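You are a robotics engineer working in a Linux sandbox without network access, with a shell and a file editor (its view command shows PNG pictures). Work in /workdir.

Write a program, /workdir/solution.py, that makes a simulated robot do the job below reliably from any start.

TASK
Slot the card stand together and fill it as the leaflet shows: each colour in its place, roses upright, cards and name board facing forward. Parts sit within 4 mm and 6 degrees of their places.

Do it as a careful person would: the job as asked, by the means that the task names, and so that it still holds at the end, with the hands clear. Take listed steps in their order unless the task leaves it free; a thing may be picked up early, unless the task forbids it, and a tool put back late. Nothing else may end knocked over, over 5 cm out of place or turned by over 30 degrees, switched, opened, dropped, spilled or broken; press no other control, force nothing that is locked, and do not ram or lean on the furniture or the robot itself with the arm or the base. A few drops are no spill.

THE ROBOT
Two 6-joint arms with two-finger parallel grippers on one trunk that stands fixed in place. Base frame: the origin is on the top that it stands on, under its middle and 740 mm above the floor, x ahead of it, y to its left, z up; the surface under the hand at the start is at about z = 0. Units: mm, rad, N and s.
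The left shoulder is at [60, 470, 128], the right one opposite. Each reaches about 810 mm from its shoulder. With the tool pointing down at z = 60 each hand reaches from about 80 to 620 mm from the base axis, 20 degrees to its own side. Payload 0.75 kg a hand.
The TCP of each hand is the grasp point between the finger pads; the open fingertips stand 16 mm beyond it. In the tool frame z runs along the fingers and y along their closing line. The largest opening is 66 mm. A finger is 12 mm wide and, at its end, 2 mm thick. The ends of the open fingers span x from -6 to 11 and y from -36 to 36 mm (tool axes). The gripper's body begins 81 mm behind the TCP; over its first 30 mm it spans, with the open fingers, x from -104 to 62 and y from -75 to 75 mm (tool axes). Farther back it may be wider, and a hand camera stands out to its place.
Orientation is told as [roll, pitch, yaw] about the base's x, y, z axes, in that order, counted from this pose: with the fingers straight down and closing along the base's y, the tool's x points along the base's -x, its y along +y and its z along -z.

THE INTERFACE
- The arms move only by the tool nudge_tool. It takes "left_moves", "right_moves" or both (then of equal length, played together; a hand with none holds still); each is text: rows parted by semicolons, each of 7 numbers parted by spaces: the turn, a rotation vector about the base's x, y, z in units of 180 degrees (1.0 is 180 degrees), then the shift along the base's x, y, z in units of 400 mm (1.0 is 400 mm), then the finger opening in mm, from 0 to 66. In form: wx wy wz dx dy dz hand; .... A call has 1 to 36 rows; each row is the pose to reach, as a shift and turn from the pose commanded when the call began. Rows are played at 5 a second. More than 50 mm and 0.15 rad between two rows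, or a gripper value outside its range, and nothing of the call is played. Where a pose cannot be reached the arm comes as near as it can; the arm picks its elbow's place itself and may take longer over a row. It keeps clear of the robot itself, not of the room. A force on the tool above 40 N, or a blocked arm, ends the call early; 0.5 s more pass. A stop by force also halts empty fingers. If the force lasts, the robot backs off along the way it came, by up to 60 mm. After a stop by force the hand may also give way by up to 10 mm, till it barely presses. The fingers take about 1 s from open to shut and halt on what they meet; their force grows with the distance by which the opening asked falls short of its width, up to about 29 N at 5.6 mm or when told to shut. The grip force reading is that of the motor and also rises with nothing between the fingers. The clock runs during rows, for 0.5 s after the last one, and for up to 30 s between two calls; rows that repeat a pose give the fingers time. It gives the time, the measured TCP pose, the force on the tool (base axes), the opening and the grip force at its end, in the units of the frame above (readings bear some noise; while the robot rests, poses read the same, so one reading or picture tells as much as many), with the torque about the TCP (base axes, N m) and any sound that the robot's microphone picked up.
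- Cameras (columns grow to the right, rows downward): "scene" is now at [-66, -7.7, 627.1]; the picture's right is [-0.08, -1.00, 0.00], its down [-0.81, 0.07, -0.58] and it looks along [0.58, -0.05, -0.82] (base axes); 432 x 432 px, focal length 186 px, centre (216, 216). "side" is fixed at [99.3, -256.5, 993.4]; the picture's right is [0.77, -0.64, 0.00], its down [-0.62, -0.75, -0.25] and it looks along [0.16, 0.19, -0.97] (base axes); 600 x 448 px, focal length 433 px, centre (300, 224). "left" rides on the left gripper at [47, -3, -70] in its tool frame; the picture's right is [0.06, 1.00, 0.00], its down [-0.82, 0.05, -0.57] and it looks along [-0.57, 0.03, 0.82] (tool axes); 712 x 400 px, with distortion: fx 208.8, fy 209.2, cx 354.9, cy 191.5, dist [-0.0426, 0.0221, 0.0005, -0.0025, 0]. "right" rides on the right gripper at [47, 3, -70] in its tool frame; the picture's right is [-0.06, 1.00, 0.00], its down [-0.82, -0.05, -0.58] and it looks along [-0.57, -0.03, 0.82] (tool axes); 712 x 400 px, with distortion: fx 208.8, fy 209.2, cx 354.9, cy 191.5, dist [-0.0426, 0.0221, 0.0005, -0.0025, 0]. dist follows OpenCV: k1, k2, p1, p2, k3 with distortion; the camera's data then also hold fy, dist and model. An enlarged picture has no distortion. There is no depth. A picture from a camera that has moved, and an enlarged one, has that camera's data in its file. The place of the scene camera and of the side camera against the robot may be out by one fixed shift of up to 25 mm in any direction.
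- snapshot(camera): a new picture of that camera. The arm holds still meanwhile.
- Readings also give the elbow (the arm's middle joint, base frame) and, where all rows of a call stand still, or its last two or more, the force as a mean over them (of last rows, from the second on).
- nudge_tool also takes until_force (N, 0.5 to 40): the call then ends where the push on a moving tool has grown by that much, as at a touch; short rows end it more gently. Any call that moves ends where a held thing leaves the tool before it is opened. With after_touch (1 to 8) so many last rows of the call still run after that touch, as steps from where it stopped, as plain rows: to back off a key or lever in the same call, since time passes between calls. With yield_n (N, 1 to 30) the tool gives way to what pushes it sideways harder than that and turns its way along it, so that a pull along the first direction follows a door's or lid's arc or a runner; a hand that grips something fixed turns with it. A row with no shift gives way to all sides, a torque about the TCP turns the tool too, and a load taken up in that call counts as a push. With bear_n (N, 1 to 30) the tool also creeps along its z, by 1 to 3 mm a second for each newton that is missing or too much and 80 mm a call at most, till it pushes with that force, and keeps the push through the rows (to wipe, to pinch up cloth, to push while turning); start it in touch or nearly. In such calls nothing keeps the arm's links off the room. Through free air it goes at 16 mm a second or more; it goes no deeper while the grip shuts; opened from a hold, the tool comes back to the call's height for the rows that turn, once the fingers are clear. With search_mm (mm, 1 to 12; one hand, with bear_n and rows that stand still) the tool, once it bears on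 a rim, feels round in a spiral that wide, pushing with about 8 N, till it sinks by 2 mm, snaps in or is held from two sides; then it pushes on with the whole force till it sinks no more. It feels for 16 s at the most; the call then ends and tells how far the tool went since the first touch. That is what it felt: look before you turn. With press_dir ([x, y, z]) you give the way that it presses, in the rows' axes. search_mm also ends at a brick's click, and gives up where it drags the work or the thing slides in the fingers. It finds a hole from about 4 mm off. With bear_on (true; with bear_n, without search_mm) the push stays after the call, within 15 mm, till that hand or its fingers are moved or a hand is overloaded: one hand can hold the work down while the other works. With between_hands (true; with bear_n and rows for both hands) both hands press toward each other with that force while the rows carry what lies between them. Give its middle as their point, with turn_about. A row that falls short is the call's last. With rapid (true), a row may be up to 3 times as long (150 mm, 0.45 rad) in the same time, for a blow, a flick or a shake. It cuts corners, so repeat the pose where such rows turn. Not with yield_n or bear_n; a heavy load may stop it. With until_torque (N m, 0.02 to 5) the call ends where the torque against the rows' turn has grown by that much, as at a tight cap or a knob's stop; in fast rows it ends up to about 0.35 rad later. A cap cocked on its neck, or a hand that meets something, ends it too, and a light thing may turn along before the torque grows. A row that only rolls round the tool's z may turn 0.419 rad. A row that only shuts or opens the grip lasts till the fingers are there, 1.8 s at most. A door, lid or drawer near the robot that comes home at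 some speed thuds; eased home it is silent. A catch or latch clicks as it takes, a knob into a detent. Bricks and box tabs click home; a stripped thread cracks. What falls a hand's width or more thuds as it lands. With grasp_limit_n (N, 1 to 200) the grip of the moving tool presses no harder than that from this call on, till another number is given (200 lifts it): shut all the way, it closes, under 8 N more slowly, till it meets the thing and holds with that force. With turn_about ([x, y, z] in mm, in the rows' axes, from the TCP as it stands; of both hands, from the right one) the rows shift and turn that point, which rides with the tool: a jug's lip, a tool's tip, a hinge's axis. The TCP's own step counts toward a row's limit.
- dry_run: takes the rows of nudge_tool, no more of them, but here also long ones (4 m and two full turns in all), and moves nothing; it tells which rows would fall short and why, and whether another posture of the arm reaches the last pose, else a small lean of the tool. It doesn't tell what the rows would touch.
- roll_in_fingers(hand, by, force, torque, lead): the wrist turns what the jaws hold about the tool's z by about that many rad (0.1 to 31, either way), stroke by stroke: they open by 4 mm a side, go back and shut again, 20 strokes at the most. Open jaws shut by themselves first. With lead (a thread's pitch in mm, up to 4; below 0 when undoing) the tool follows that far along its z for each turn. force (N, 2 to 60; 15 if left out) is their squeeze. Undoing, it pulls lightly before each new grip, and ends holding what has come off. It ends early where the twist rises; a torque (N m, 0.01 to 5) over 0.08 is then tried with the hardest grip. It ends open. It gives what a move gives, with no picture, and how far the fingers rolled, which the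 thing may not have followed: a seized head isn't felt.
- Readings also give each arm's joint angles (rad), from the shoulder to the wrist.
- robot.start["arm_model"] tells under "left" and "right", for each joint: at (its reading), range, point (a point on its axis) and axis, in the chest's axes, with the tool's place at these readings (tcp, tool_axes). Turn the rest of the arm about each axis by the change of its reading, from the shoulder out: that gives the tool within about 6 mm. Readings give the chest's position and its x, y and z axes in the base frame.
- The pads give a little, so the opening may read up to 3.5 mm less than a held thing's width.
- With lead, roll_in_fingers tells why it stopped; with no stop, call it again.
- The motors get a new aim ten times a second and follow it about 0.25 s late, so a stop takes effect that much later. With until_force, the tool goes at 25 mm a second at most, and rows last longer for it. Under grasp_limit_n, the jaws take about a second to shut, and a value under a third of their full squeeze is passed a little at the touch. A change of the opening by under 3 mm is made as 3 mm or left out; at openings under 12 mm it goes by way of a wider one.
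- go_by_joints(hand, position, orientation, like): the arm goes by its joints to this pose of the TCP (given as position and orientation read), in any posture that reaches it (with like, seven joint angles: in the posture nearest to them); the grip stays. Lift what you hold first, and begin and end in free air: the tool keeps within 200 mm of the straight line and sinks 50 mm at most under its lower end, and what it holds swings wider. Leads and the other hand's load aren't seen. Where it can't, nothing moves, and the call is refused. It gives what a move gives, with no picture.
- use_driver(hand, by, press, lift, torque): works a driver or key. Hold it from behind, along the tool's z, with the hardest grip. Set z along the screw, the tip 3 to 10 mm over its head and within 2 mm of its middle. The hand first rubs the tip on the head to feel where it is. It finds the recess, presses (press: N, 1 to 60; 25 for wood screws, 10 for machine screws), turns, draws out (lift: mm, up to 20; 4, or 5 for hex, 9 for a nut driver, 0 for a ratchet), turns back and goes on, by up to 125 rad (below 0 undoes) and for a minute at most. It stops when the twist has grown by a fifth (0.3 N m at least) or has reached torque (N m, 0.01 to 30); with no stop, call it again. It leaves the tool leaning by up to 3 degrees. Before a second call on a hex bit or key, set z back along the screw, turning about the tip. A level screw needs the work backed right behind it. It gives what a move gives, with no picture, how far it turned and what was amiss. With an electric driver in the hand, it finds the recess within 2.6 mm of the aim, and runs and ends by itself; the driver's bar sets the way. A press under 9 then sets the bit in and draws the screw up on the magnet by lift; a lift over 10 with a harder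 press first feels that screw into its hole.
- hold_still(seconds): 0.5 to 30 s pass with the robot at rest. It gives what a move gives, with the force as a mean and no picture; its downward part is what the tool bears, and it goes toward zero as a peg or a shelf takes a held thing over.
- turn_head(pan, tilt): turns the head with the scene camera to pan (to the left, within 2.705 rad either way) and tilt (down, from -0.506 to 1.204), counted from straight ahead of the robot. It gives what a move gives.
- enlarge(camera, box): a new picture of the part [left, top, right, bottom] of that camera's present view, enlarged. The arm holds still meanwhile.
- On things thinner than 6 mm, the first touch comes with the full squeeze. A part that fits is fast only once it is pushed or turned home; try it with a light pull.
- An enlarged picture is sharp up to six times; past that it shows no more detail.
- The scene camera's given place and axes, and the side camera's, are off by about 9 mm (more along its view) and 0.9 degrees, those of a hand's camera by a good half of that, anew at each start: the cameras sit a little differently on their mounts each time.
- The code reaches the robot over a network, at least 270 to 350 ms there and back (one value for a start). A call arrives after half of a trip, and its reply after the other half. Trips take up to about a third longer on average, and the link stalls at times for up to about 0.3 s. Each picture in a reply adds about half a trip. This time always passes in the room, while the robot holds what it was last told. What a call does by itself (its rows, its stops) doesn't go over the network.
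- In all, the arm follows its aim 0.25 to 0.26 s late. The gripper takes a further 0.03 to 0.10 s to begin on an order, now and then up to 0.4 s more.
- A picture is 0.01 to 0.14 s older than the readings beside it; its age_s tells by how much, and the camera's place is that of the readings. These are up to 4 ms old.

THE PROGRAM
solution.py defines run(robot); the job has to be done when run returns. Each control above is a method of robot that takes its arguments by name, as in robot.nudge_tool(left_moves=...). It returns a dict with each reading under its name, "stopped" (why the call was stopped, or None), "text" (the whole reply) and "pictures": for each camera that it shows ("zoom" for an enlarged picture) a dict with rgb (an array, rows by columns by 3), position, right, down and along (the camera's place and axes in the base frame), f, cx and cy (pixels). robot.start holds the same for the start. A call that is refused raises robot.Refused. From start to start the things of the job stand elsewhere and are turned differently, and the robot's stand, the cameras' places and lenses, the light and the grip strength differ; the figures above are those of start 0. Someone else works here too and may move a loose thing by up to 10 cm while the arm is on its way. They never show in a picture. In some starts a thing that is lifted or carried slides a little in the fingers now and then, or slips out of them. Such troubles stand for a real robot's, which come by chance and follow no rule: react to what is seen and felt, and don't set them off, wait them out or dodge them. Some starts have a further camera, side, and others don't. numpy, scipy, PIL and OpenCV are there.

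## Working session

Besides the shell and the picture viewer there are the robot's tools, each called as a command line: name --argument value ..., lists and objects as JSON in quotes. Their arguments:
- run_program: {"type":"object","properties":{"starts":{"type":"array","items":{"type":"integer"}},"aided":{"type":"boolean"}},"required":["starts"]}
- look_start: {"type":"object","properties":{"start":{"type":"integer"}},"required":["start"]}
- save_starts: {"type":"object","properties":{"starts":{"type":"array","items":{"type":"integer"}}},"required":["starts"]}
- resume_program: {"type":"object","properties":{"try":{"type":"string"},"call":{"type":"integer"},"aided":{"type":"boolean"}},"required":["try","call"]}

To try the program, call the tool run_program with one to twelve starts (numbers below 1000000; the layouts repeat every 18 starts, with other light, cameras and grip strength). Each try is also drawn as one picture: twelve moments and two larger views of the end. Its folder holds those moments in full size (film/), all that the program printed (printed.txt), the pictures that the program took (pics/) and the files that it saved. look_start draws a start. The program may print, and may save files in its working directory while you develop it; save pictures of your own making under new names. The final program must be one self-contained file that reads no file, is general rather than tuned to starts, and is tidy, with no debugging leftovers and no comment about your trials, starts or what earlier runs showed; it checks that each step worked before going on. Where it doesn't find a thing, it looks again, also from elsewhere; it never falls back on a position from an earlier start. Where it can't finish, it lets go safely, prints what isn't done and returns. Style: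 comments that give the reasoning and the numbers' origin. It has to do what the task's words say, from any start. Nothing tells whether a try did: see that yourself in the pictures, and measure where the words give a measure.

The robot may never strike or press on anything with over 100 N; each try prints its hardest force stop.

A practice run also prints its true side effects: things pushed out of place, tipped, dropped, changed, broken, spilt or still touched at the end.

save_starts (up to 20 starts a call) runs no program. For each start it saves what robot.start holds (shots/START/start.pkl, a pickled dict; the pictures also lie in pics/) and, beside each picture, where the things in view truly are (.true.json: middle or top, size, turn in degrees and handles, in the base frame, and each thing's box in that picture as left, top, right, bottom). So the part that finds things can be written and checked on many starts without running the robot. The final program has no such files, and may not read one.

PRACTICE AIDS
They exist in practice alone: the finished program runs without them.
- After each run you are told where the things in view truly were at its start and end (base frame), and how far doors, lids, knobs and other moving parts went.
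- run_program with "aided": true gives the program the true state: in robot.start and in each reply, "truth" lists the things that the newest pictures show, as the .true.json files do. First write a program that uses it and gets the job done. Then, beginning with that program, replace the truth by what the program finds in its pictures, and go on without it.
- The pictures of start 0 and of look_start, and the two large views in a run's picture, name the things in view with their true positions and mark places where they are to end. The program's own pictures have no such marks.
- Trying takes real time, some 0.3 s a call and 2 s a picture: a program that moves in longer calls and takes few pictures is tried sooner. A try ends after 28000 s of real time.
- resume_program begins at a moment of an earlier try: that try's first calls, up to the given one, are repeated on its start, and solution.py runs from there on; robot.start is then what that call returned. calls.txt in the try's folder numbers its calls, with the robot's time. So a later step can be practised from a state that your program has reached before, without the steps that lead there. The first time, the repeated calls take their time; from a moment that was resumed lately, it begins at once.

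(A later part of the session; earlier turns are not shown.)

run_program --starts '[78,79,80,81,82,83,84,85,86,87,88,90]'

```text
start 78: the program ran to its end; ended at 1041 s after 576 calls; force stops 0; side effects: none; picture: runs/026_start78/film.png
truly, at the start (base frame, mm): card stand base middle [205.0, -41.0, 10.0], turned -11.0 degrees; stepped side panel middle [507.0, 269.0, 64.0], turned 148.0 degrees; stepped side panel middle [545.0, 246.0, 64.0], turned 148.0 degrees; card ledge middle [161.0, -272.0, 15.0], turned 27.0 degrees; card ledge middle [290.0, -330.0, 15.0], turned 91.0 degrees; card ledge middle [357.0, -310.0, 15.0], turned -82.0 degrees; name board middle [430.0, -295.0, 21.0], turned -85.0 degrees; back rail middle [472.0, -291.0, 25.0], turned -85.0 degrees; greeting card middle [314.0, 235.0, 50.0], turned -60.0 degrees; greeting card middle [312.0, 359.0, 50.0], turned -60.0 degrees; greeting card middle [257.0, 203.0, 50.0], turned -60.0 degrees; greeting card middle [362.0, 263.0, 50.0], turned -60.0 degrees; greeting card middle [204.0, 297.0, 50.0], turned -60.0 degrees; greeting card middle [260.0, 329.0, 50.0], turned -60.0 degrees; wide slotted block middle [285.0, 281.0, 10.0], turned -60.0 degrees; short slotted block middle [526.0, 258.0, 8.0], turned -122.0 degrees
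truly, at the end (base frame, mm): card stand base middle [205.0, -41.0, 10.0], turned -11.0 degrees; stepped side panel middle [136.0, -28.0, 65.0], turned 169.0 degrees; stepped side panel middle [274.0, -54.0, 65.0], turned 169.0 degrees; card ledge middle [205.0, -39.0, 68.0], turned 169.0 degrees; card ledge middle [199.0, -71.0, 98.0], turned 169.0 degrees; card ledge middle [211.0, -6.0, 38.0], turned -11.0 degrees; name board middle [215.0, 16.0, 36.0], turned 169.0 degrees; back rail middle [195.0, -96.0, 114.0], turned 169.0 degrees; greeting card middle [261.0, -13.0, 80.0], turned 169.0 degrees; greeting card middle [163.0, 5.0, 80.0], turned 169.0 degrees; greeting card middle [255.0, -46.0, 110.0], turned 169.0 degrees; greeting card middle [157.0, -27.0, 110.0], turned 169.0 degrees; greeting card middle [249.0, -78.0, 140.0], turned 169.0 degrees; greeting card middle [150.0, -59.0, 140.0], turned 169.0 degrees; long locking wedge middle [294.0, 535.0, 11.0], turned -90.0 degrees; short locking wedge middle [294.0, 450.0, 11.0], turned -90.0 degrees
DONE

start 79: the program ran to its end; ended at 1197 s after 643 calls; force stops 0; side effects: none; picture: runs/026_start79/film.png
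truly, at the start (base frame, mm): card stand base middle [221.0, 89.0, 10.0], turned 164.0 degrees; stepped side panel middle [479.0, 343.0, 64.0], turned -154.0 degrees; stepped side panel middle [518.0, 362.0, 64.0], turned -154.0 degrees; card ledge middle [256.0, -182.0, 15.0], turned 98.0 degrees; card ledge middle [312.0, -165.0, 15.0], turned -90.0 degrees; card ledge middle [134.0, -194.0, 15.0], turned -97.0 degrees; name board middle [364.0, -154.0, 21.0], turned -82.0 degrees; back rail middle [405.0, -148.0, 25.0], turned -82.0 degrees; greeting card middle [255.0, 319.0, 50.0], turned -114.0 degrees; greeting card middle [353.0, 394.0, 50.0], turned -114.0 degrees; greeting card middle [195.0, 345.0, 50.0], turned -114.0 degrees; greeting card middle [305.0, 297.0, 50.0], turned -114.0 degrees; greeting card middle [239.0, 444.0, 50.0], turned -114.0 degrees; greeting card middle [298.0, 418.0, 50.0], turned -114.0 degrees; bright roller middle [365.0, -692.0, 24.0], turned 0.0 degrees; dark roller middle [293.0, -685.0, 24.0], turned 0.0 degrees
truly, at the end (base frame, mm): card stand base middle [222.0, 92.0, 10.0], turned 164.0 degrees; stepped side panel middle [289.0, 73.0, 65.0], turned -16.0 degrees; stepped side panel middle [154.0, 111.0, 65.0], turned -16.0 degrees; card ledge middle [230.0, 121.0, 98.0], turned -16.0 degrees; card ledge middle [212.0, 57.0, 38.0], turned 164.0 degrees; card ledge middle [221.0, 89.0, 68.0], turned -16.0 degrees; name board middle [205.0, 35.0, 36.0], turned -16.0 degrees; back rail middle [237.0, 145.0, 114.0], turned -16.0 degrees; greeting card middle [163.0, 68.0, 80.0], turned -16.0 degrees; greeting card middle [260.0, 41.0, 80.0], turned -16.0 degrees; greeting card middle [171.0, 100.0, 110.0], turned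 -16.0 degrees; greeting card middle [269.0, 73.0, 110.0], turned -16.0 degrees; greeting card middle [182.0, 131.0, 140.0], turned -16.0 degrees; greeting card middle [278.0, 105.0, 140.0], turned -16.0 degrees; short locking wedge middle [294.0, 550.0, 11.0], turned -90.0 degrees; double bearing block middle [184.0, -565.0, 18.0], turned -90.0 degrees
Setback: the panel is not where it was
DONE

start 80: the program ran to its end; ended at 1252 s after 670 calls; force stops 0; side effects: none; picture: runs/026_start80/film.png
truly, at the start (base frame, mm): card stand base middle [193.0, -51.0, 10.0], turned 4.0 degrees; stepped side panel middle [506.0, 192.0, 64.0], turned -166.0 degrees; stepped side panel middle [549.0, 203.0, 64.0], turned -166.0 degrees; card ledge middle [176.0, -271.0, 15.0], turned -14.0 degrees; card ledge middle [312.0, -265.0, 15.0], turned -90.0 degrees; card ledge middle [372.0, -322.0, 15.0], turned 86.0 degrees; name board middle [428.0, -265.0, 21.0], turned -90.0 degrees; back rail middle [470.0, -265.0, 25.0], turned -90.0 degrees; greeting card middle [217.0, 136.0, 50.0], turned -122.0 degrees; greeting card middle [325.0, 196.0, 50.0], turned -122.0 degrees; greeting card middle [162.0, 170.0, 50.0], turned -122.0 degrees; greeting card middle [264.0, 107.0, 50.0], turned -122.0 degrees; greeting card middle [219.0, 262.0, 50.0], turned -122.0 degrees; greeting card middle [274.0, 228.0, 50.0], turned -122.0 degrees; low slotted block middle [449.0, -265.0, 7.0], turned -90.0 degrees; wide slotted block middle [244.0, 183.0, 10.0], turned -122.0 degrees
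truly, at the end (base frame, mm): card stand base middle [193.0, -51.0, 10.0], turned 4.0 degrees; stepped side panel middle [123.0, -56.0, 65.0], turned -176.0 degrees; stepped side panel middle [263.0, -47.0, 65.0], turned -176.0 degrees; card ledge middle [193.0, -48.0, 68.0], turned 4.0 degrees; card ledge middle [195.0, -81.0, 98.0], turned 4.0 degrees; card ledge middle [190.0, -15.0, 38.0], turned -176.0 degrees; name board middle [189.0, 8.0, 36.0], turned -177.0 degrees; back rail middle [196.0, -106.0, 114.0], turned -176.0 degrees; greeting card middle [240.0, -10.0, 80.0], turned -176.0 degrees; greeting card middle [141.0, -16.0, 80.0], turned -176.0 degrees; greeting card middle [242.0, -42.0, 110.0], turned -176.0 degrees; greeting card middle [144.0, -49.0, 110.0], turned -176.0 degrees; greeting card middle [244.0, -76.0, 140.0], turned -176.0 degrees; greeting card middle [145.0, -82.0, 140.0], turned -176.0 degrees; long locking wedge middle [294.0, 535.0, 11.0], turned -90.0 degrees; short locking wedge middle [294.0, 450.0, 11.0], turned -90.0 degrees
Setback: the goal is taken
DONE

start 81: the program ran to its end; ended at 1125 s after 610 calls; force stops 0; side effects: none; picture: runs/026_start81/film.png
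truly, at the start (base frame, mm): card stand base middle [274.0, -32.0, 10.0], turned 175.0 degrees; stepped side panel middle [525.0, 195.0, 64.0], turned -166.0 degrees; stepped side panel middle [568.0, 206.0, 64.0], turned -166.0 degrees; card ledge middle [127.0, -243.0, 15.0], turned 90.0 degrees; card ledge middle [298.0, -276.0, 15.0], turned -84.0 degrees; card ledge middle [387.0, -264.0, 15.0], turned -84.0 degrees; name board middle [448.0, -272.0, 21.0], turned -83.0 degrees; back rail middle [490.0, -266.0, 25.0], turned -83.0 degrees; greeting card middle [246.0, 208.0, 50.0], turned -63.0 degrees; greeting card middle [252.0, 332.0, 50.0], turned -63.0 degrees; greeting card middle [188.0, 179.0, 50.0], turned -63.0 degrees; greeting card middle [296.0, 233.0, 50.0], turned -63.0 degrees; greeting card middle [140.0, 276.0, 50.0], turned -63.0 degrees; greeting card middle [198.0, 305.0, 50.0], turned -63.0 degrees; wide slotted block middle [220.0, 255.0, 10.0], turned -63.0 degrees; short slotted block middle [547.0, 201.0, 8.0], turned -76.0 degrees
truly, at the end (base frame, mm): card stand base middle [274.0, -32.0, 10.0], turned 175.0 degrees; stepped side panel middle [204.0, -26.0, 65.0], turned 175.0 degrees; stepped side panel middle [344.0, -39.0, 65.0], turned 175.0 degrees; card ledge middle [274.0, -29.0, 68.0], turned 175.0 degrees; card ledge middle [271.0, -62.0, 98.0], turned -5.0 degrees; card ledge middle [277.0, 4.0, 38.0], turned -5.0 degrees; name board middle [280.0, 26.0, 36.0], turned 175.0 degrees; back rail middle [269.0, -87.0, 114.0], turned 175.0 degrees; greeting card middle [326.0, 2.0, 80.0], turned 175.0 degrees; greeting card middle [228.0, 11.0, 80.0], turned 175.0 degrees; greeting card middle [323.0, -35.0, 110.0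], turned 175.0 degrees; greeting card middle [224.0, -22.0, 110.0], turned 175.0 degrees; greeting card middle [321.0, -64.0, 140.0], turned 175.0 degrees; greeting card middle [221.0, -55.0, 140.0], turned 175.0 degrees; long locking wedge middle [294.0, 535.0, 11.0], turned -90.0 degrees; short locking wedge middle [294.0, 450.0, 11.0], turned -90.0 degrees
Setback: the panel is not where it was
DONE

start 82: the program ran to its end; ended at 1070 s after 599 calls; force stops 0; side effects: none; picture: runs/026_start82/film.png
truly, at the start (base frame, mm): card stand base middle [338.0, -60.0, 10.0], turned 167.0 degrees; stepped side panel middle [469.0, 151.0, 64.0], turned -170.0 degrees; stepped side panel middle [512.0, 158.0, 64.0], turned -170.0 degrees; card ledge middle [220.0, -332.0, 15.0], turned -88.0 degrees; card ledge middle [28.0, -202.0, 15.0], turned -102.0 degrees; card ledge middle [284.0, -316.0, 15.0], turned -86.0 degrees; name board middle [376.0, -344.0, 21.0], turned -108.0 degrees; back rail middle [416.0, -357.0, 25.0], turned -108.0 degrees; greeting card middle [257.0, 150.0, 50.0], turned -95.0 degrees; greeting card middle [326.0, 252.0, 50.0], turned -95.0 degrees; greeting card middle [193.0, 155.0, 50.0], turned -95.0 degrees; greeting card middle [312.0, 145.0, 50.0], turned -95.0 degrees; greeting card middle [202.0, 263.0, 50.0], turned -95.0 degrees; greeting card middle [267.0, 257.0, 50.0], turned -95.0 degrees; wide slotted block middle [260.0, 204.0, 10.0], turned -95.0 degrees; short slotted block middle [491.0, 154.0, 8.0], turned -80.0 degrees
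truly, at the end (base frame, mm): card stand base middle [337.0, -60.0, 10.0], turned 167.0 degrees; stepped side panel middle [269.0, -45.0, 65.0], turned 167.0 degrees; stepped side panel middle [405.0, -77.0, 65.0], turned 167.0 degrees; card ledge middle [338.0, -58.0, 68.0], turned -14.0 degrees; card ledge middle [330.0, -90.0, 98.0], turned -13.0 degrees; card ledge middle [346.0, -26.0, 38.0], turned -13.0 degrees; name board middle [351.0, -3.0, 36.0], turned 167.0 degrees; back rail middle [325.0, -114.0, 114.0], turned 167.0 degrees; greeting card middle [395.0, -35.0, 80.0], turned 167.0 degrees; greeting card middle [297.0, -11.0, 80.0], turned 167.0 degrees; greeting card middle [386.0, -67.0, 110.0], turned 166.0 degrees; greeting card middle [290.0, -44.0, 110.0], turned 166.0 degrees; greeting card middle [379.0, -99.0, 140.0], turned 167.0 degrees; greeting card middle [281.0, -76.0, 140.0], turned 167.0 degrees; long locking wedge middle [244.0, 485.0, 11.0], turned -90.0 degrees; long spacing bar middle [309.0, 445.0, 8.0], turned -88.0 degrees
DONE

start 83: the program ran to its end; ended at 1227 s after 672 calls; force stops 0; side effects: none; picture: runs/026_start83/film.png
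truly, at the start (base frame, mm): card stand base middle [236.0, -2.0, 10.0], turned -155.0 degrees; stepped side panel middle [385.0, 268.0, 64.0], turned -179.0 degrees; stepped side panel middle [429.0, 269.0, 64.0], turned -179.0 degrees; card ledge middle [135.0, -276.0, 15.0], turned -87.0 degrees; card ledge middle [192.0, -244.0, 15.0], turned -94.0 degrees; card ledge middle [280.0, -298.0, 15.0], turned -84.0 degrees; name board middle [380.0, -292.0, 21.0], turned -101.0 degrees; back rail middle [421.0, -300.0, 25.0], turned -101.0 degrees; greeting card middle [268.0, 216.0, 50.0], turned -78.0 degrees; greeting card middle [305.0, 334.0, 50.0], turned -78.0 degrees; greeting card middle [205.0, 203.0, 50.0], turned -78.0 degrees; greeting card middle [322.0, 228.0, 50.0], turned -78.0 degrees; greeting card middle [183.0, 309.0, 50.0], turned -78.0 degrees; greeting card middle [246.0, 322.0, 50.0], turned -78.0 degrees; wide slotted block middle [255.0, 269.0, 10.0], turned -78.0 degrees; short slotted block middle [407.0, 269.0, 8.0], turned -89.0 degrees
truly, at the end (base frame, mm): card stand base middle [238.0, -4.0, 10.0], turned -156.0 degrees; stepped side panel middle [301.0, 24.0, 65.0], turned -156.0 degrees; stepped side panel middle [174.0, -33.0, 65.0], turned -156.0 degrees; card ledge middle [250.0, -32.0, 98.0], turned 24.0 degrees; card ledge middle [223.0, 28.0, 38.0], turned -156.0 degrees; card ledge middle [236.0, -2.0, 68.0], turned 24.0 degrees; name board middle [213.0, 49.0, 36.0], turned -156.0 degrees; back rail middle [260.0, -55.0, 114.0], turned -156.0 degrees; greeting card middle [268.0, 51.0, 80.0], turned -156.0 degrees; greeting card middle [177.0, 10.0, 80.0], turned -156.0 degrees; greeting card middle [280.0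, 21.0, 110.0], turned -156.0 degrees; greeting card middle [190.0, -20.0, 110.0], turned -156.0 degrees; greeting card middle [295.0, -9.0, 140.0], turned -156.0 degrees; greeting card middle [204.0, -50.0, 140.0], turned -156.0 degrees; long spacing bar middle [309.0, 495.0, 8.0], turned -88.0 degrees; long locking wedge middle [244.0, 535.0, 11.0], turned -90.0 degrees
DONE

start 84: the program ran to its end; ended at 1147 s after 615 calls; force stops 0; side effects: none; picture: runs/026_start84/film.png
truly, at the start (base frame, mm): card stand base middle [207.0, -2.0, 10.0], turned 165.0 degrees; stepped side panel middle [496.0, 230.0, 64.0], turned 151.0 degrees; stepped side panel middle [535.0, 209.0, 64.0], turned 151.0 degrees; card ledge middle [62.0, -224.0, 15.0], turned 122.0 degrees; card ledge middle [232.0, -265.0, 15.0], turned -88.0 degrees; card ledge middle [421.0, -4.0, 15.0], turned -111.0 degrees; name board middle [372.0, -301.0, 21.0], turned -76.0 degrees; back rail middle [413.0, -290.0, 25.0], turned -76.0 degrees; greeting card middle [220.0, 203.0, 50.0], turned -104.0 degrees; greeting card middle [304.0, 294.0, 50.0], turned -104.0 degrees; greeting card middle [157.0, 218.0, 50.0], turned -104.0 degrees; greeting card middle [274.0, 190.0, 50.0], turned -104.0 degrees; greeting card middle [182.0, 323.0, 50.0], turned -104.0 degrees; greeting card middle [245.0, 308.0, 50.0], turned -104.0 degrees; low slotted block middle [392.0, -295.0, 7.0], turned -76.0 degrees; wide slotted block middle [230.0, 256.0, 10.0], turned -104.0 degrees
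truly, at the end (base frame, mm): card stand base middle [207.0, -2.0, 10.0], turned 165.0 degrees; stepped side panel middle [275.0, -20.0, 65.0], turned -15.0 degrees; stepped side panel middle [139.0, 16.0, 65.0], turned -15.0 degrees; card ledge middle [198.0, -36.0, 38.0], turned -15.0 degrees; card ledge middle [215.0, 28.0, 98.0], turned 165.0 degrees; card ledge middle [206.0, -4.0, 68.0], turned 165.0 degrees; name board middle [192.0, -58.0, 36.0], turned -15.0 degrees; back rail middle [221.0, 51.0, 114.0], turned -15.0 degrees; greeting card middle [149.0, -26.0, 80.0], turned -15.0 degrees; greeting card middle [246.0, -51.0, 80.0], turned -15.0 degrees; greeting card middle [157.0, 6.0, 110.0], turned -15.0 degrees; greeting card middle [254.0, -19.0, 110.0], turned -15.0 degrees; greeting card middle [167.0, 38.0, 140.0], turned -15.0 degrees; greeting card middle [263.0, 12.0, 140.0], turned -15.0 degrees; long spacing bar middle [309.0, 495.0, 8.0], turned -88.0 degrees; long locking wedge middle [244.0, 535.0, 11.0], turned -90.0 degrees
Setback: the ledge is not where it was
DONE

start 85: the program ran to its end; ended at 1901 s after 1315 calls; force stops 0; side effects: none; picture: runs/026_start85/film.png
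truly, at the start (base frame, mm): card stand base middle [209.0, 32.0, 10.0], turned -173.0 degrees; stepped side panel middle [500.0, 278.0, 64.0], turned 149.0 degrees; stepped side panel middle [537.0, 256.0, 64.0], turned 149.0 degrees; card ledge middle [34.0, -231.0, 15.0], turned -121.0 degrees; card ledge middle [179.0, -196.0, 15.0], turned 80.0 degrees; card ledge middle [286.0, -196.0, 15.0], turned -73.0 degrees; name board middle [381.0, -239.0, 21.0], turned -104.0 degrees; back rail middle [421.0, -249.0, 25.0], turned -104.0 degrees; greeting card middle [217.0, 285.0, 50.0], turned -124.0 degrees; greeting card middle [327.0, 341.0, 50.0], turned -124.0 degrees; greeting card middle [164.0, 322.0, 50.0], turned -124.0 degrees; greeting card middle [263.0, 255.0, 50.0], turned -124.0 degrees; greeting card middle [224.0, 411.0, 50.0], turned -124.0 degrees; greeting card middle [278.0, 375.0, 50.0], turned -124.0 degrees; card stand leaflet middle [576.0, -61.0, 133.0], turned -92.0 degrees; low slotted block middle [401.0, -244.0, 7.0], turned -104.0 degrees
truly, at the end (base frame, mm): card stand base middle [209.0, 34.0, 10.0], turned -173.0 degrees; stepped side panel middle [278.0, 43.0, 65.0], turned 7.0 degrees; stepped side panel middle [139.0, 26.0, 65.0], turned 7.0 degrees; card ledge middle [34.0, -231.0, 15.0], turned -121.0 degrees; card ledge middle [179.0, -196.0, 15.0], turned 80.0 degrees; card ledge middle [254.0, -310.0, 15.0], turned 91.0 degrees; name board middle [380.0, -239.0, 21.0], turned -104.0 degrees; back rail middle [202.0, 89.0, 114.0], turned 7.0 degrees; greeting card middle [217.0, 285.0, 50.0], turned -124.0 degrees; greeting card middle [327.0, 341.0, 50.0], turned -124.0 degrees; greeting card middle [164.0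, 322.0, 50.0], turned -124.0 degrees; greeting card middle [263.0, 255.0, 50.0], turned -124.0 degrees; greeting card middle [224.0, 411.0, 50.0], turned -124.0 degrees; greeting card middle [278.0, 375.0, 50.0], turned -124.0 degrees; short locking wedge middle [244.0, 500.0, 11.0], turned -90.0 degrees; long spacing bar middle [309.0, 545.0, 8.0], turned -88.0 degrees
Setback: the panel is not where it was
Setback: the back rail is not where it was
Setback: a pose was out of reach
Setback: the front ledge would not go in
Setback: the front ledge would not go in
Setback: the front ledge would not go in
Setback: the front ledge would not go in
Setback: the front ledge would not go in
Setback: the front ledge would not go in
Setback: the front ledge would not go in
Setback: the front ledge would not go in
Not done: front ledge, middle ledge, back ledge, name board, purple card, red card, blue card, green card, pink card, yellow card
DONE

start 86: the program ran to its end; ended at 1268 s after 518 calls; force stops 0; side effects: none; picture: runs/026_start86/film.png
truly, at the start (base frame, mm): card stand base middle [234.0, 90.0, 10.0], turned -176.0 degrees; stepped side panel middle [441.0, 369.0, 64.0], turned 140.0 degrees; stepped side panel middle [475.0, 341.0, 64.0], turned 140.0 degrees; card ledge middle [144.0, -140.0, 15.0], turned -32.0 degrees; card ledge middle [294.0, -207.0, 15.0], turned -82.0 degrees; card ledge middle [362.0, -167.0, 15.0], turned -88.0 degrees; name board middle [418.0, -151.0, 21.0], turned -96.0 degrees; back rail middle [460.0, -155.0, 25.0], turned -96.0 degrees; greeting card middle [216.0, 313.0, 50.0], turned -112.0 degrees; greeting card middle [311.0, 391.0, 50.0], turned -112.0 degrees; greeting card middle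 [155.0, 337.0, 50.0], turned -112.0 degrees; greeting card middle [267.0, 292.0, 50.0], turned -112.0 degrees; greeting card middle [196.0, 437.0, 50.0], turned -112.0 degrees; greeting card middle [256.0, 413.0, 50.0], turned -112.0 degrees; low slotted block middle [439.0, -153.0, 7.0], turned -96.0 degrees; card stand leaflet middle [596.0, 1.0, 133.0], turned -90.0 degrees
truly, at the end (base frame, mm): card stand base middle [234.0, 90.0, 10.0], turned -176.0 degrees; stepped side panel middle [441.0, 369.0, 64.0], turned 140.0 degrees; stepped side panel middle [475.0, 341.0, 64.0], turned 140.0 degrees; card ledge middle [144.0, -140.0, 15.0], turned -32.0 degrees; card ledge middle [294.0, -207.0, 15.0], turned -82.0 degrees; card ledge middle [362.0, -167.0, 15.0], turned -88.0 degrees; name board middle [418.0, -151.0, 21.0], turned -96.0 degrees; back rail middle [460.0, -155.0, 25.0], turned -96.0 degrees; greeting card middle [216.0, 313.0, 50.0], turned -112.0 degrees; greeting card middle [311.0, 391.0, 50.0], turned -112.0 degrees; greeting card middle [155.0, 337.0, 50.0], turned -112.0 degrees; greeting card middle [267.0, 292.0, 50.0], turned -112.0 degrees; greeting card middle [196.0, 437.0, 50.0], turned -112.0 degrees; greeting card middle [256.0, 413.0, 50.0], turned -112.0 degrees; short locking wedge middle [294.0, 550.0, 11.0], turned -90.0 degrees; long spacing bar middle [359.0, 595.0, 8.0], turned -88.0 degrees
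Setback: the right hand's camera does not show what it should
Setback: the right hand's camera does not show what it should
Setback: the right hand's camera does not show what it should
Setback: the right hand's camera does not show what it should
Setback: the right hand's camera does not show what it should
Setback: the right hand's camera does not show what it should
Setback: the right hand's camera does not show what it should
Setback: the right hand's camera does not show what it should
Not done: any of the steps
DONE

start 87: the program ran to its end; ended at 1194 s after 644 calls; force stops 0; side effects: none; picture: runs/026_start87/film.png
truly, at the start (base frame, mm): card stand base middle [265.0, -94.0, 10.0], turned -14.0 degrees; stepped side panel middle [433.0, 116.0, 64.0], turned 172.0 degrees; stepped side panel middle [476.0, 110.0, 64.0], turned 172.0 degrees; card ledge middle [220.0, -491.0, 15.0], turned -120.0 degrees; card ledge middle [320.0, -374.0, 15.0], turned -86.0 degrees; card ledge middle [374.0, -363.0, 15.0], turned -89.0 degrees; name board middle [425.0, -373.0, 21.0], turned -99.0 degrees; back rail middle [467.0, -380.0, 25.0], turned -99.0 degrees; greeting card middle [247.0, 107.0, 50.0], turned -115.0 degrees; greeting card middle [347.0, 180.0, 50.0], turned -115.0 degrees; greeting card middle [188.0, 135.0, 50.0], turned -115.0 degrees; greeting card middle [297.0, 84.0, 50.0], turned -115.0 degrees; greeting card middle [233.0, 233.0, 50.0], turned -115.0 degrees; greeting card middle [292.0, 205.0, 50.0], turned -115.0 degrees; low slotted block middle [446.0, -377.0, 7.0], turned -99.0 degrees; wide slotted block middle [267.0, 157.0, 10.0], turned -115.0 degrees
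truly, at the end (base frame, mm): card stand base middle [264.0, -96.0, 10.0], turned -14.0 degrees; stepped side panel middle [196.0, -80.0, 65.0], turned 166.0 degrees; stepped side panel middle [332.0, -112.0, 65.0], turned 166.0 degrees; card ledge middle [265.0, -93.0, 68.0], turned -14.0 degrees; card ledge middle [257.0, -126.0, 98.0], turned -14.0 degrees; card ledge middle [272.0, -61.0, 38.0], turned 166.0 degrees; name board middle [278.0, -39.0, 36.0], turned 166.0 degrees; back rail middle [251.0, -150.0, 114.0], turned 166.0 degrees; greeting card middle [321.0, -70.0, 80.0], turned 166.0 degrees; greeting card middle [225.0, -47.0, 80.0], turned 166.0 degrees; greeting card middle [313.0, -103.0, 110.0], turned 166.0 degrees; greeting card middle [216.0, -79.0, 110.0], turned 166.0 degrees; greeting card middle [306.0, -135.0, 140.0], turned 166.0 degrees; greeting card middle [209.0, -111.0, 140.0], turned 166.0 degrees; long locking wedge middle [294.0, 435.0, 11.0], turned -90.0 degrees; letterpress chase middle [319.0, 600.0, 10.0], turned -90.0 degrees
Setback: stopped in row 8 (right hand): the held thing left the tool; the commanded pose is now the measured one
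DONE

start 88: the program ran to its end; ended at 1102 s after 605 calls; force stops 0; side effects: none; picture: runs/026_start88/film.png
truly, at the start (base frame, mm): card stand base middle [224.0, -21.0, 10.0], turned -172.0 degrees; stepped side panel middle [455.0, 269.0, 64.0], turned 159.0 degrees; stepped side panel middle [497.0, 253.0, 64.0], turned 159.0 degrees; card ledge middle [251.0, -316.0, 15.0], turned 83.0 degrees; card ledge middle [321.0, -291.0, 15.0], turned -88.0 degrees; card ledge middle [369.0, -267.0, 15.0], turned -89.0 degrees; name board middle [416.0, -323.0, 21.0], turned -91.0 degrees; back rail middle [458.0, -324.0, 25.0], turned -91.0 degrees; greeting card middle [259.0, 212.0, 50.0], turned -66.0 degrees; greeting card middle [269.0, 335.0, 50.0], turned -66.0 degrees; greeting card middle [200.0, 185.0, 50.0], turned -66.0 degrees; greeting card middle [309.0, 234.0, 50.0], turned -66.0 degrees; greeting card middle [156.0, 283.0, 50.0], turned -66.0 degrees; greeting card middle [215.0, 310.0, 50.0], turned -66.0 degrees; wide slotted block middle [235.0, 260.0, 10.0], turned -66.0 degrees; short slotted block middle [476.0, 261.0, 8.0], turned -111.0 degrees
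truly, at the end (base frame, mm): card stand base middle [224.0, -21.0, 10.0], turned -172.0 degrees; stepped side panel middle [293.0, -12.0, 65.0], turned -172.0 degrees; stepped side panel middle [154.0, -31.0, 65.0], turned -172.0 degrees; card ledge middle [219.0, 14.0, 38.0], turned -172.0 degrees; card ledge middle [223.0, -19.0, 68.0], turned 8.0 degrees; card ledge middle [228.0, -51.0, 98.0], turned -172.0 degrees; name board middle [216.0, 37.0, 36.0], turned -172.0 degrees; back rail middle [231.0, -76.0, 114.0], turned -172.0 degrees; greeting card middle [268.0, 23.0, 80.0], turned -172.0 degrees; greeting card middle [170.0, 10.0, 80.0], turned -172.0 degrees; greeting card middle [272.0, -10.0, 110.0], turned -172.0 degrees; greeting card middle [173.0, -23.0, 110.0], turned -172.0 degrees; greeting card middle [276.0, -42.0, 140.0], turned -172.0 degrees; greeting card middle [177.0, -56.0, 140.0], turned -172.0 degrees; long locking wedge middle [294.0, 535.0, 11.0], turned -90.0 degrees; short locking wedge middle [294.0, 450.0, 11.0], turned -90.0 degrees
DONE

start 90: the program ran to its end; ended at 1077 s after 605 calls; force stops 0; side effects: none; picture: runs/026_start90/film.png
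truly, at the start (base frame, mm): card stand base middle [277.0, -34.0, 10.0], turned -33.0 degrees; stepped side panel middle [539.0, 177.0, 64.0], turned 160.0 degrees; stepped side panel middle [580.0, 161.0, 64.0], turned 160.0 degrees; card ledge middle [160.0, -278.0, 15.0], turned -145.0 degrees; card ledge middle [299.0, -355.0, 15.0], turned -81.0 degrees; card ledge middle [376.0, -329.0, 15.0], turned -97.0 degrees; name board middle [440.0, -278.0, 21.0], turned -89.0 degrees; back rail middle [482.0, -278.0, 25.0], turned -89.0 degrees; greeting card middle [294.0, 184.0, 50.0], turned -93.0 degrees; greeting card middle [359.0, 289.0, 50.0], turned -93.0 degrees; greeting card middle [229.0, 187.0, 50.0], turned -93.0 degrees; greeting card middle [349.0, 181.0, 50.0], turned -93.0 degrees; greeting card middle [234.0, 295.0, 50.0], turned -93.0 degrees; greeting card middle [299.0, 292.0, 50.0], turned -93.0 degrees; wide slotted block middle [294.0, 238.0, 10.0], turned -93.0 degrees; short slotted block middle [559.0, 169.0, 8.0], turned -110.0 degrees
truly, at the end (base frame, mm): card stand base middle [276.0, -35.0, 10.0], turned -33.0 degrees; stepped side panel middle [217.0, 3.0, 65.0], turned 147.0 degrees; stepped side panel middle [335.0, -73.0, 65.0], turned 147.0 degrees; card ledge middle [277.0, -33.0, 68.0], turned -33.0 degrees; card ledge middle [260.0, -61.0, 98.0], turned -33.0 degrees; card ledge middle [295.0, -5.0, 38.0], turned -33.0 degrees; name board middle [308.0, 14.0, 36.0], turned 147.0 degrees; back rail middle [246.0, -82.0, 114.0], turned 147.0 degrees; greeting card middle [338.0, -30.0, 80.0], turned 147.0 degrees; greeting card middle [254.0, 25.0, 80.0], turned 147.0 degrees; greeting card middle [320.0, -57.0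, 110.0], turned 147.0 degrees; greeting card middle [236.0, -3.0, 110.0], turned 147.0 degrees; greeting card middle [302.0, -85.0, 140.0], turned 147.0 degrees; greeting card middle [219.0, -32.0, 140.0], turned 147.0 degrees; long locking wedge middle [294.0, 485.0, 11.0], turned -90.0 degrees; long spacing bar middle [359.0, 445.0, 8.0], turned -88.0 degrees
Setback: the back rail is not where it was
DONE
```

```bash
cd /workdir; ls; ls dev; wc -l dev/p*_*.py; ls -d */026* 2>/dev/null | head -20
```

```text
__pycache__
bak
data
dev
dump.py
mont.py
pics
runs
shots
solution.py
start0
an1.py
an2.py
an3.py
an4.py
dbg.py
dbg2.py
ed.py
h_dev.py
he.pkl
kin.py
meas.py
mk.sh
p1_geom.py
p2_parts.py
p3_vision.py
p4_arm.py
p5_plan.py
p6_find.py
p7_job.py
plot.py
poses.pkl
rect.py
run.sh
t1.py
t10.py
t11.py
t12.py
t13.py
t2.py
t20.py
t21.py
t22.py
t23.py
t24.py
t25.py
t26.py
t27.py
t3.py
t4.py
t5.py
t6.py
t7.py
t8.py
t9.py
tile.py
x1.py
x2.py
x3.py
x4.py
x5.py
x6.py
x7.py
x8.py
x9.py
x_common.py
x_drop.py
x_lean.py
   270 dev/p1_geom.py
    92 dev/p2_parts.py
   416 dev/p3_vision.py
   282 dev/p4_arm.py
   482 dev/p5_plan.py
   304 dev/p6_find.py
   730 dev/p7_job.py
  2576 total
runs/026_start78
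runs/026_start79
runs/026_start80
runs/026_start81
runs/026_start82
runs/026_start83
runs/026_start84
runs/026_start85
runs/026_start86
runs/026_start87
runs/026_start88
runs/026_start90
```

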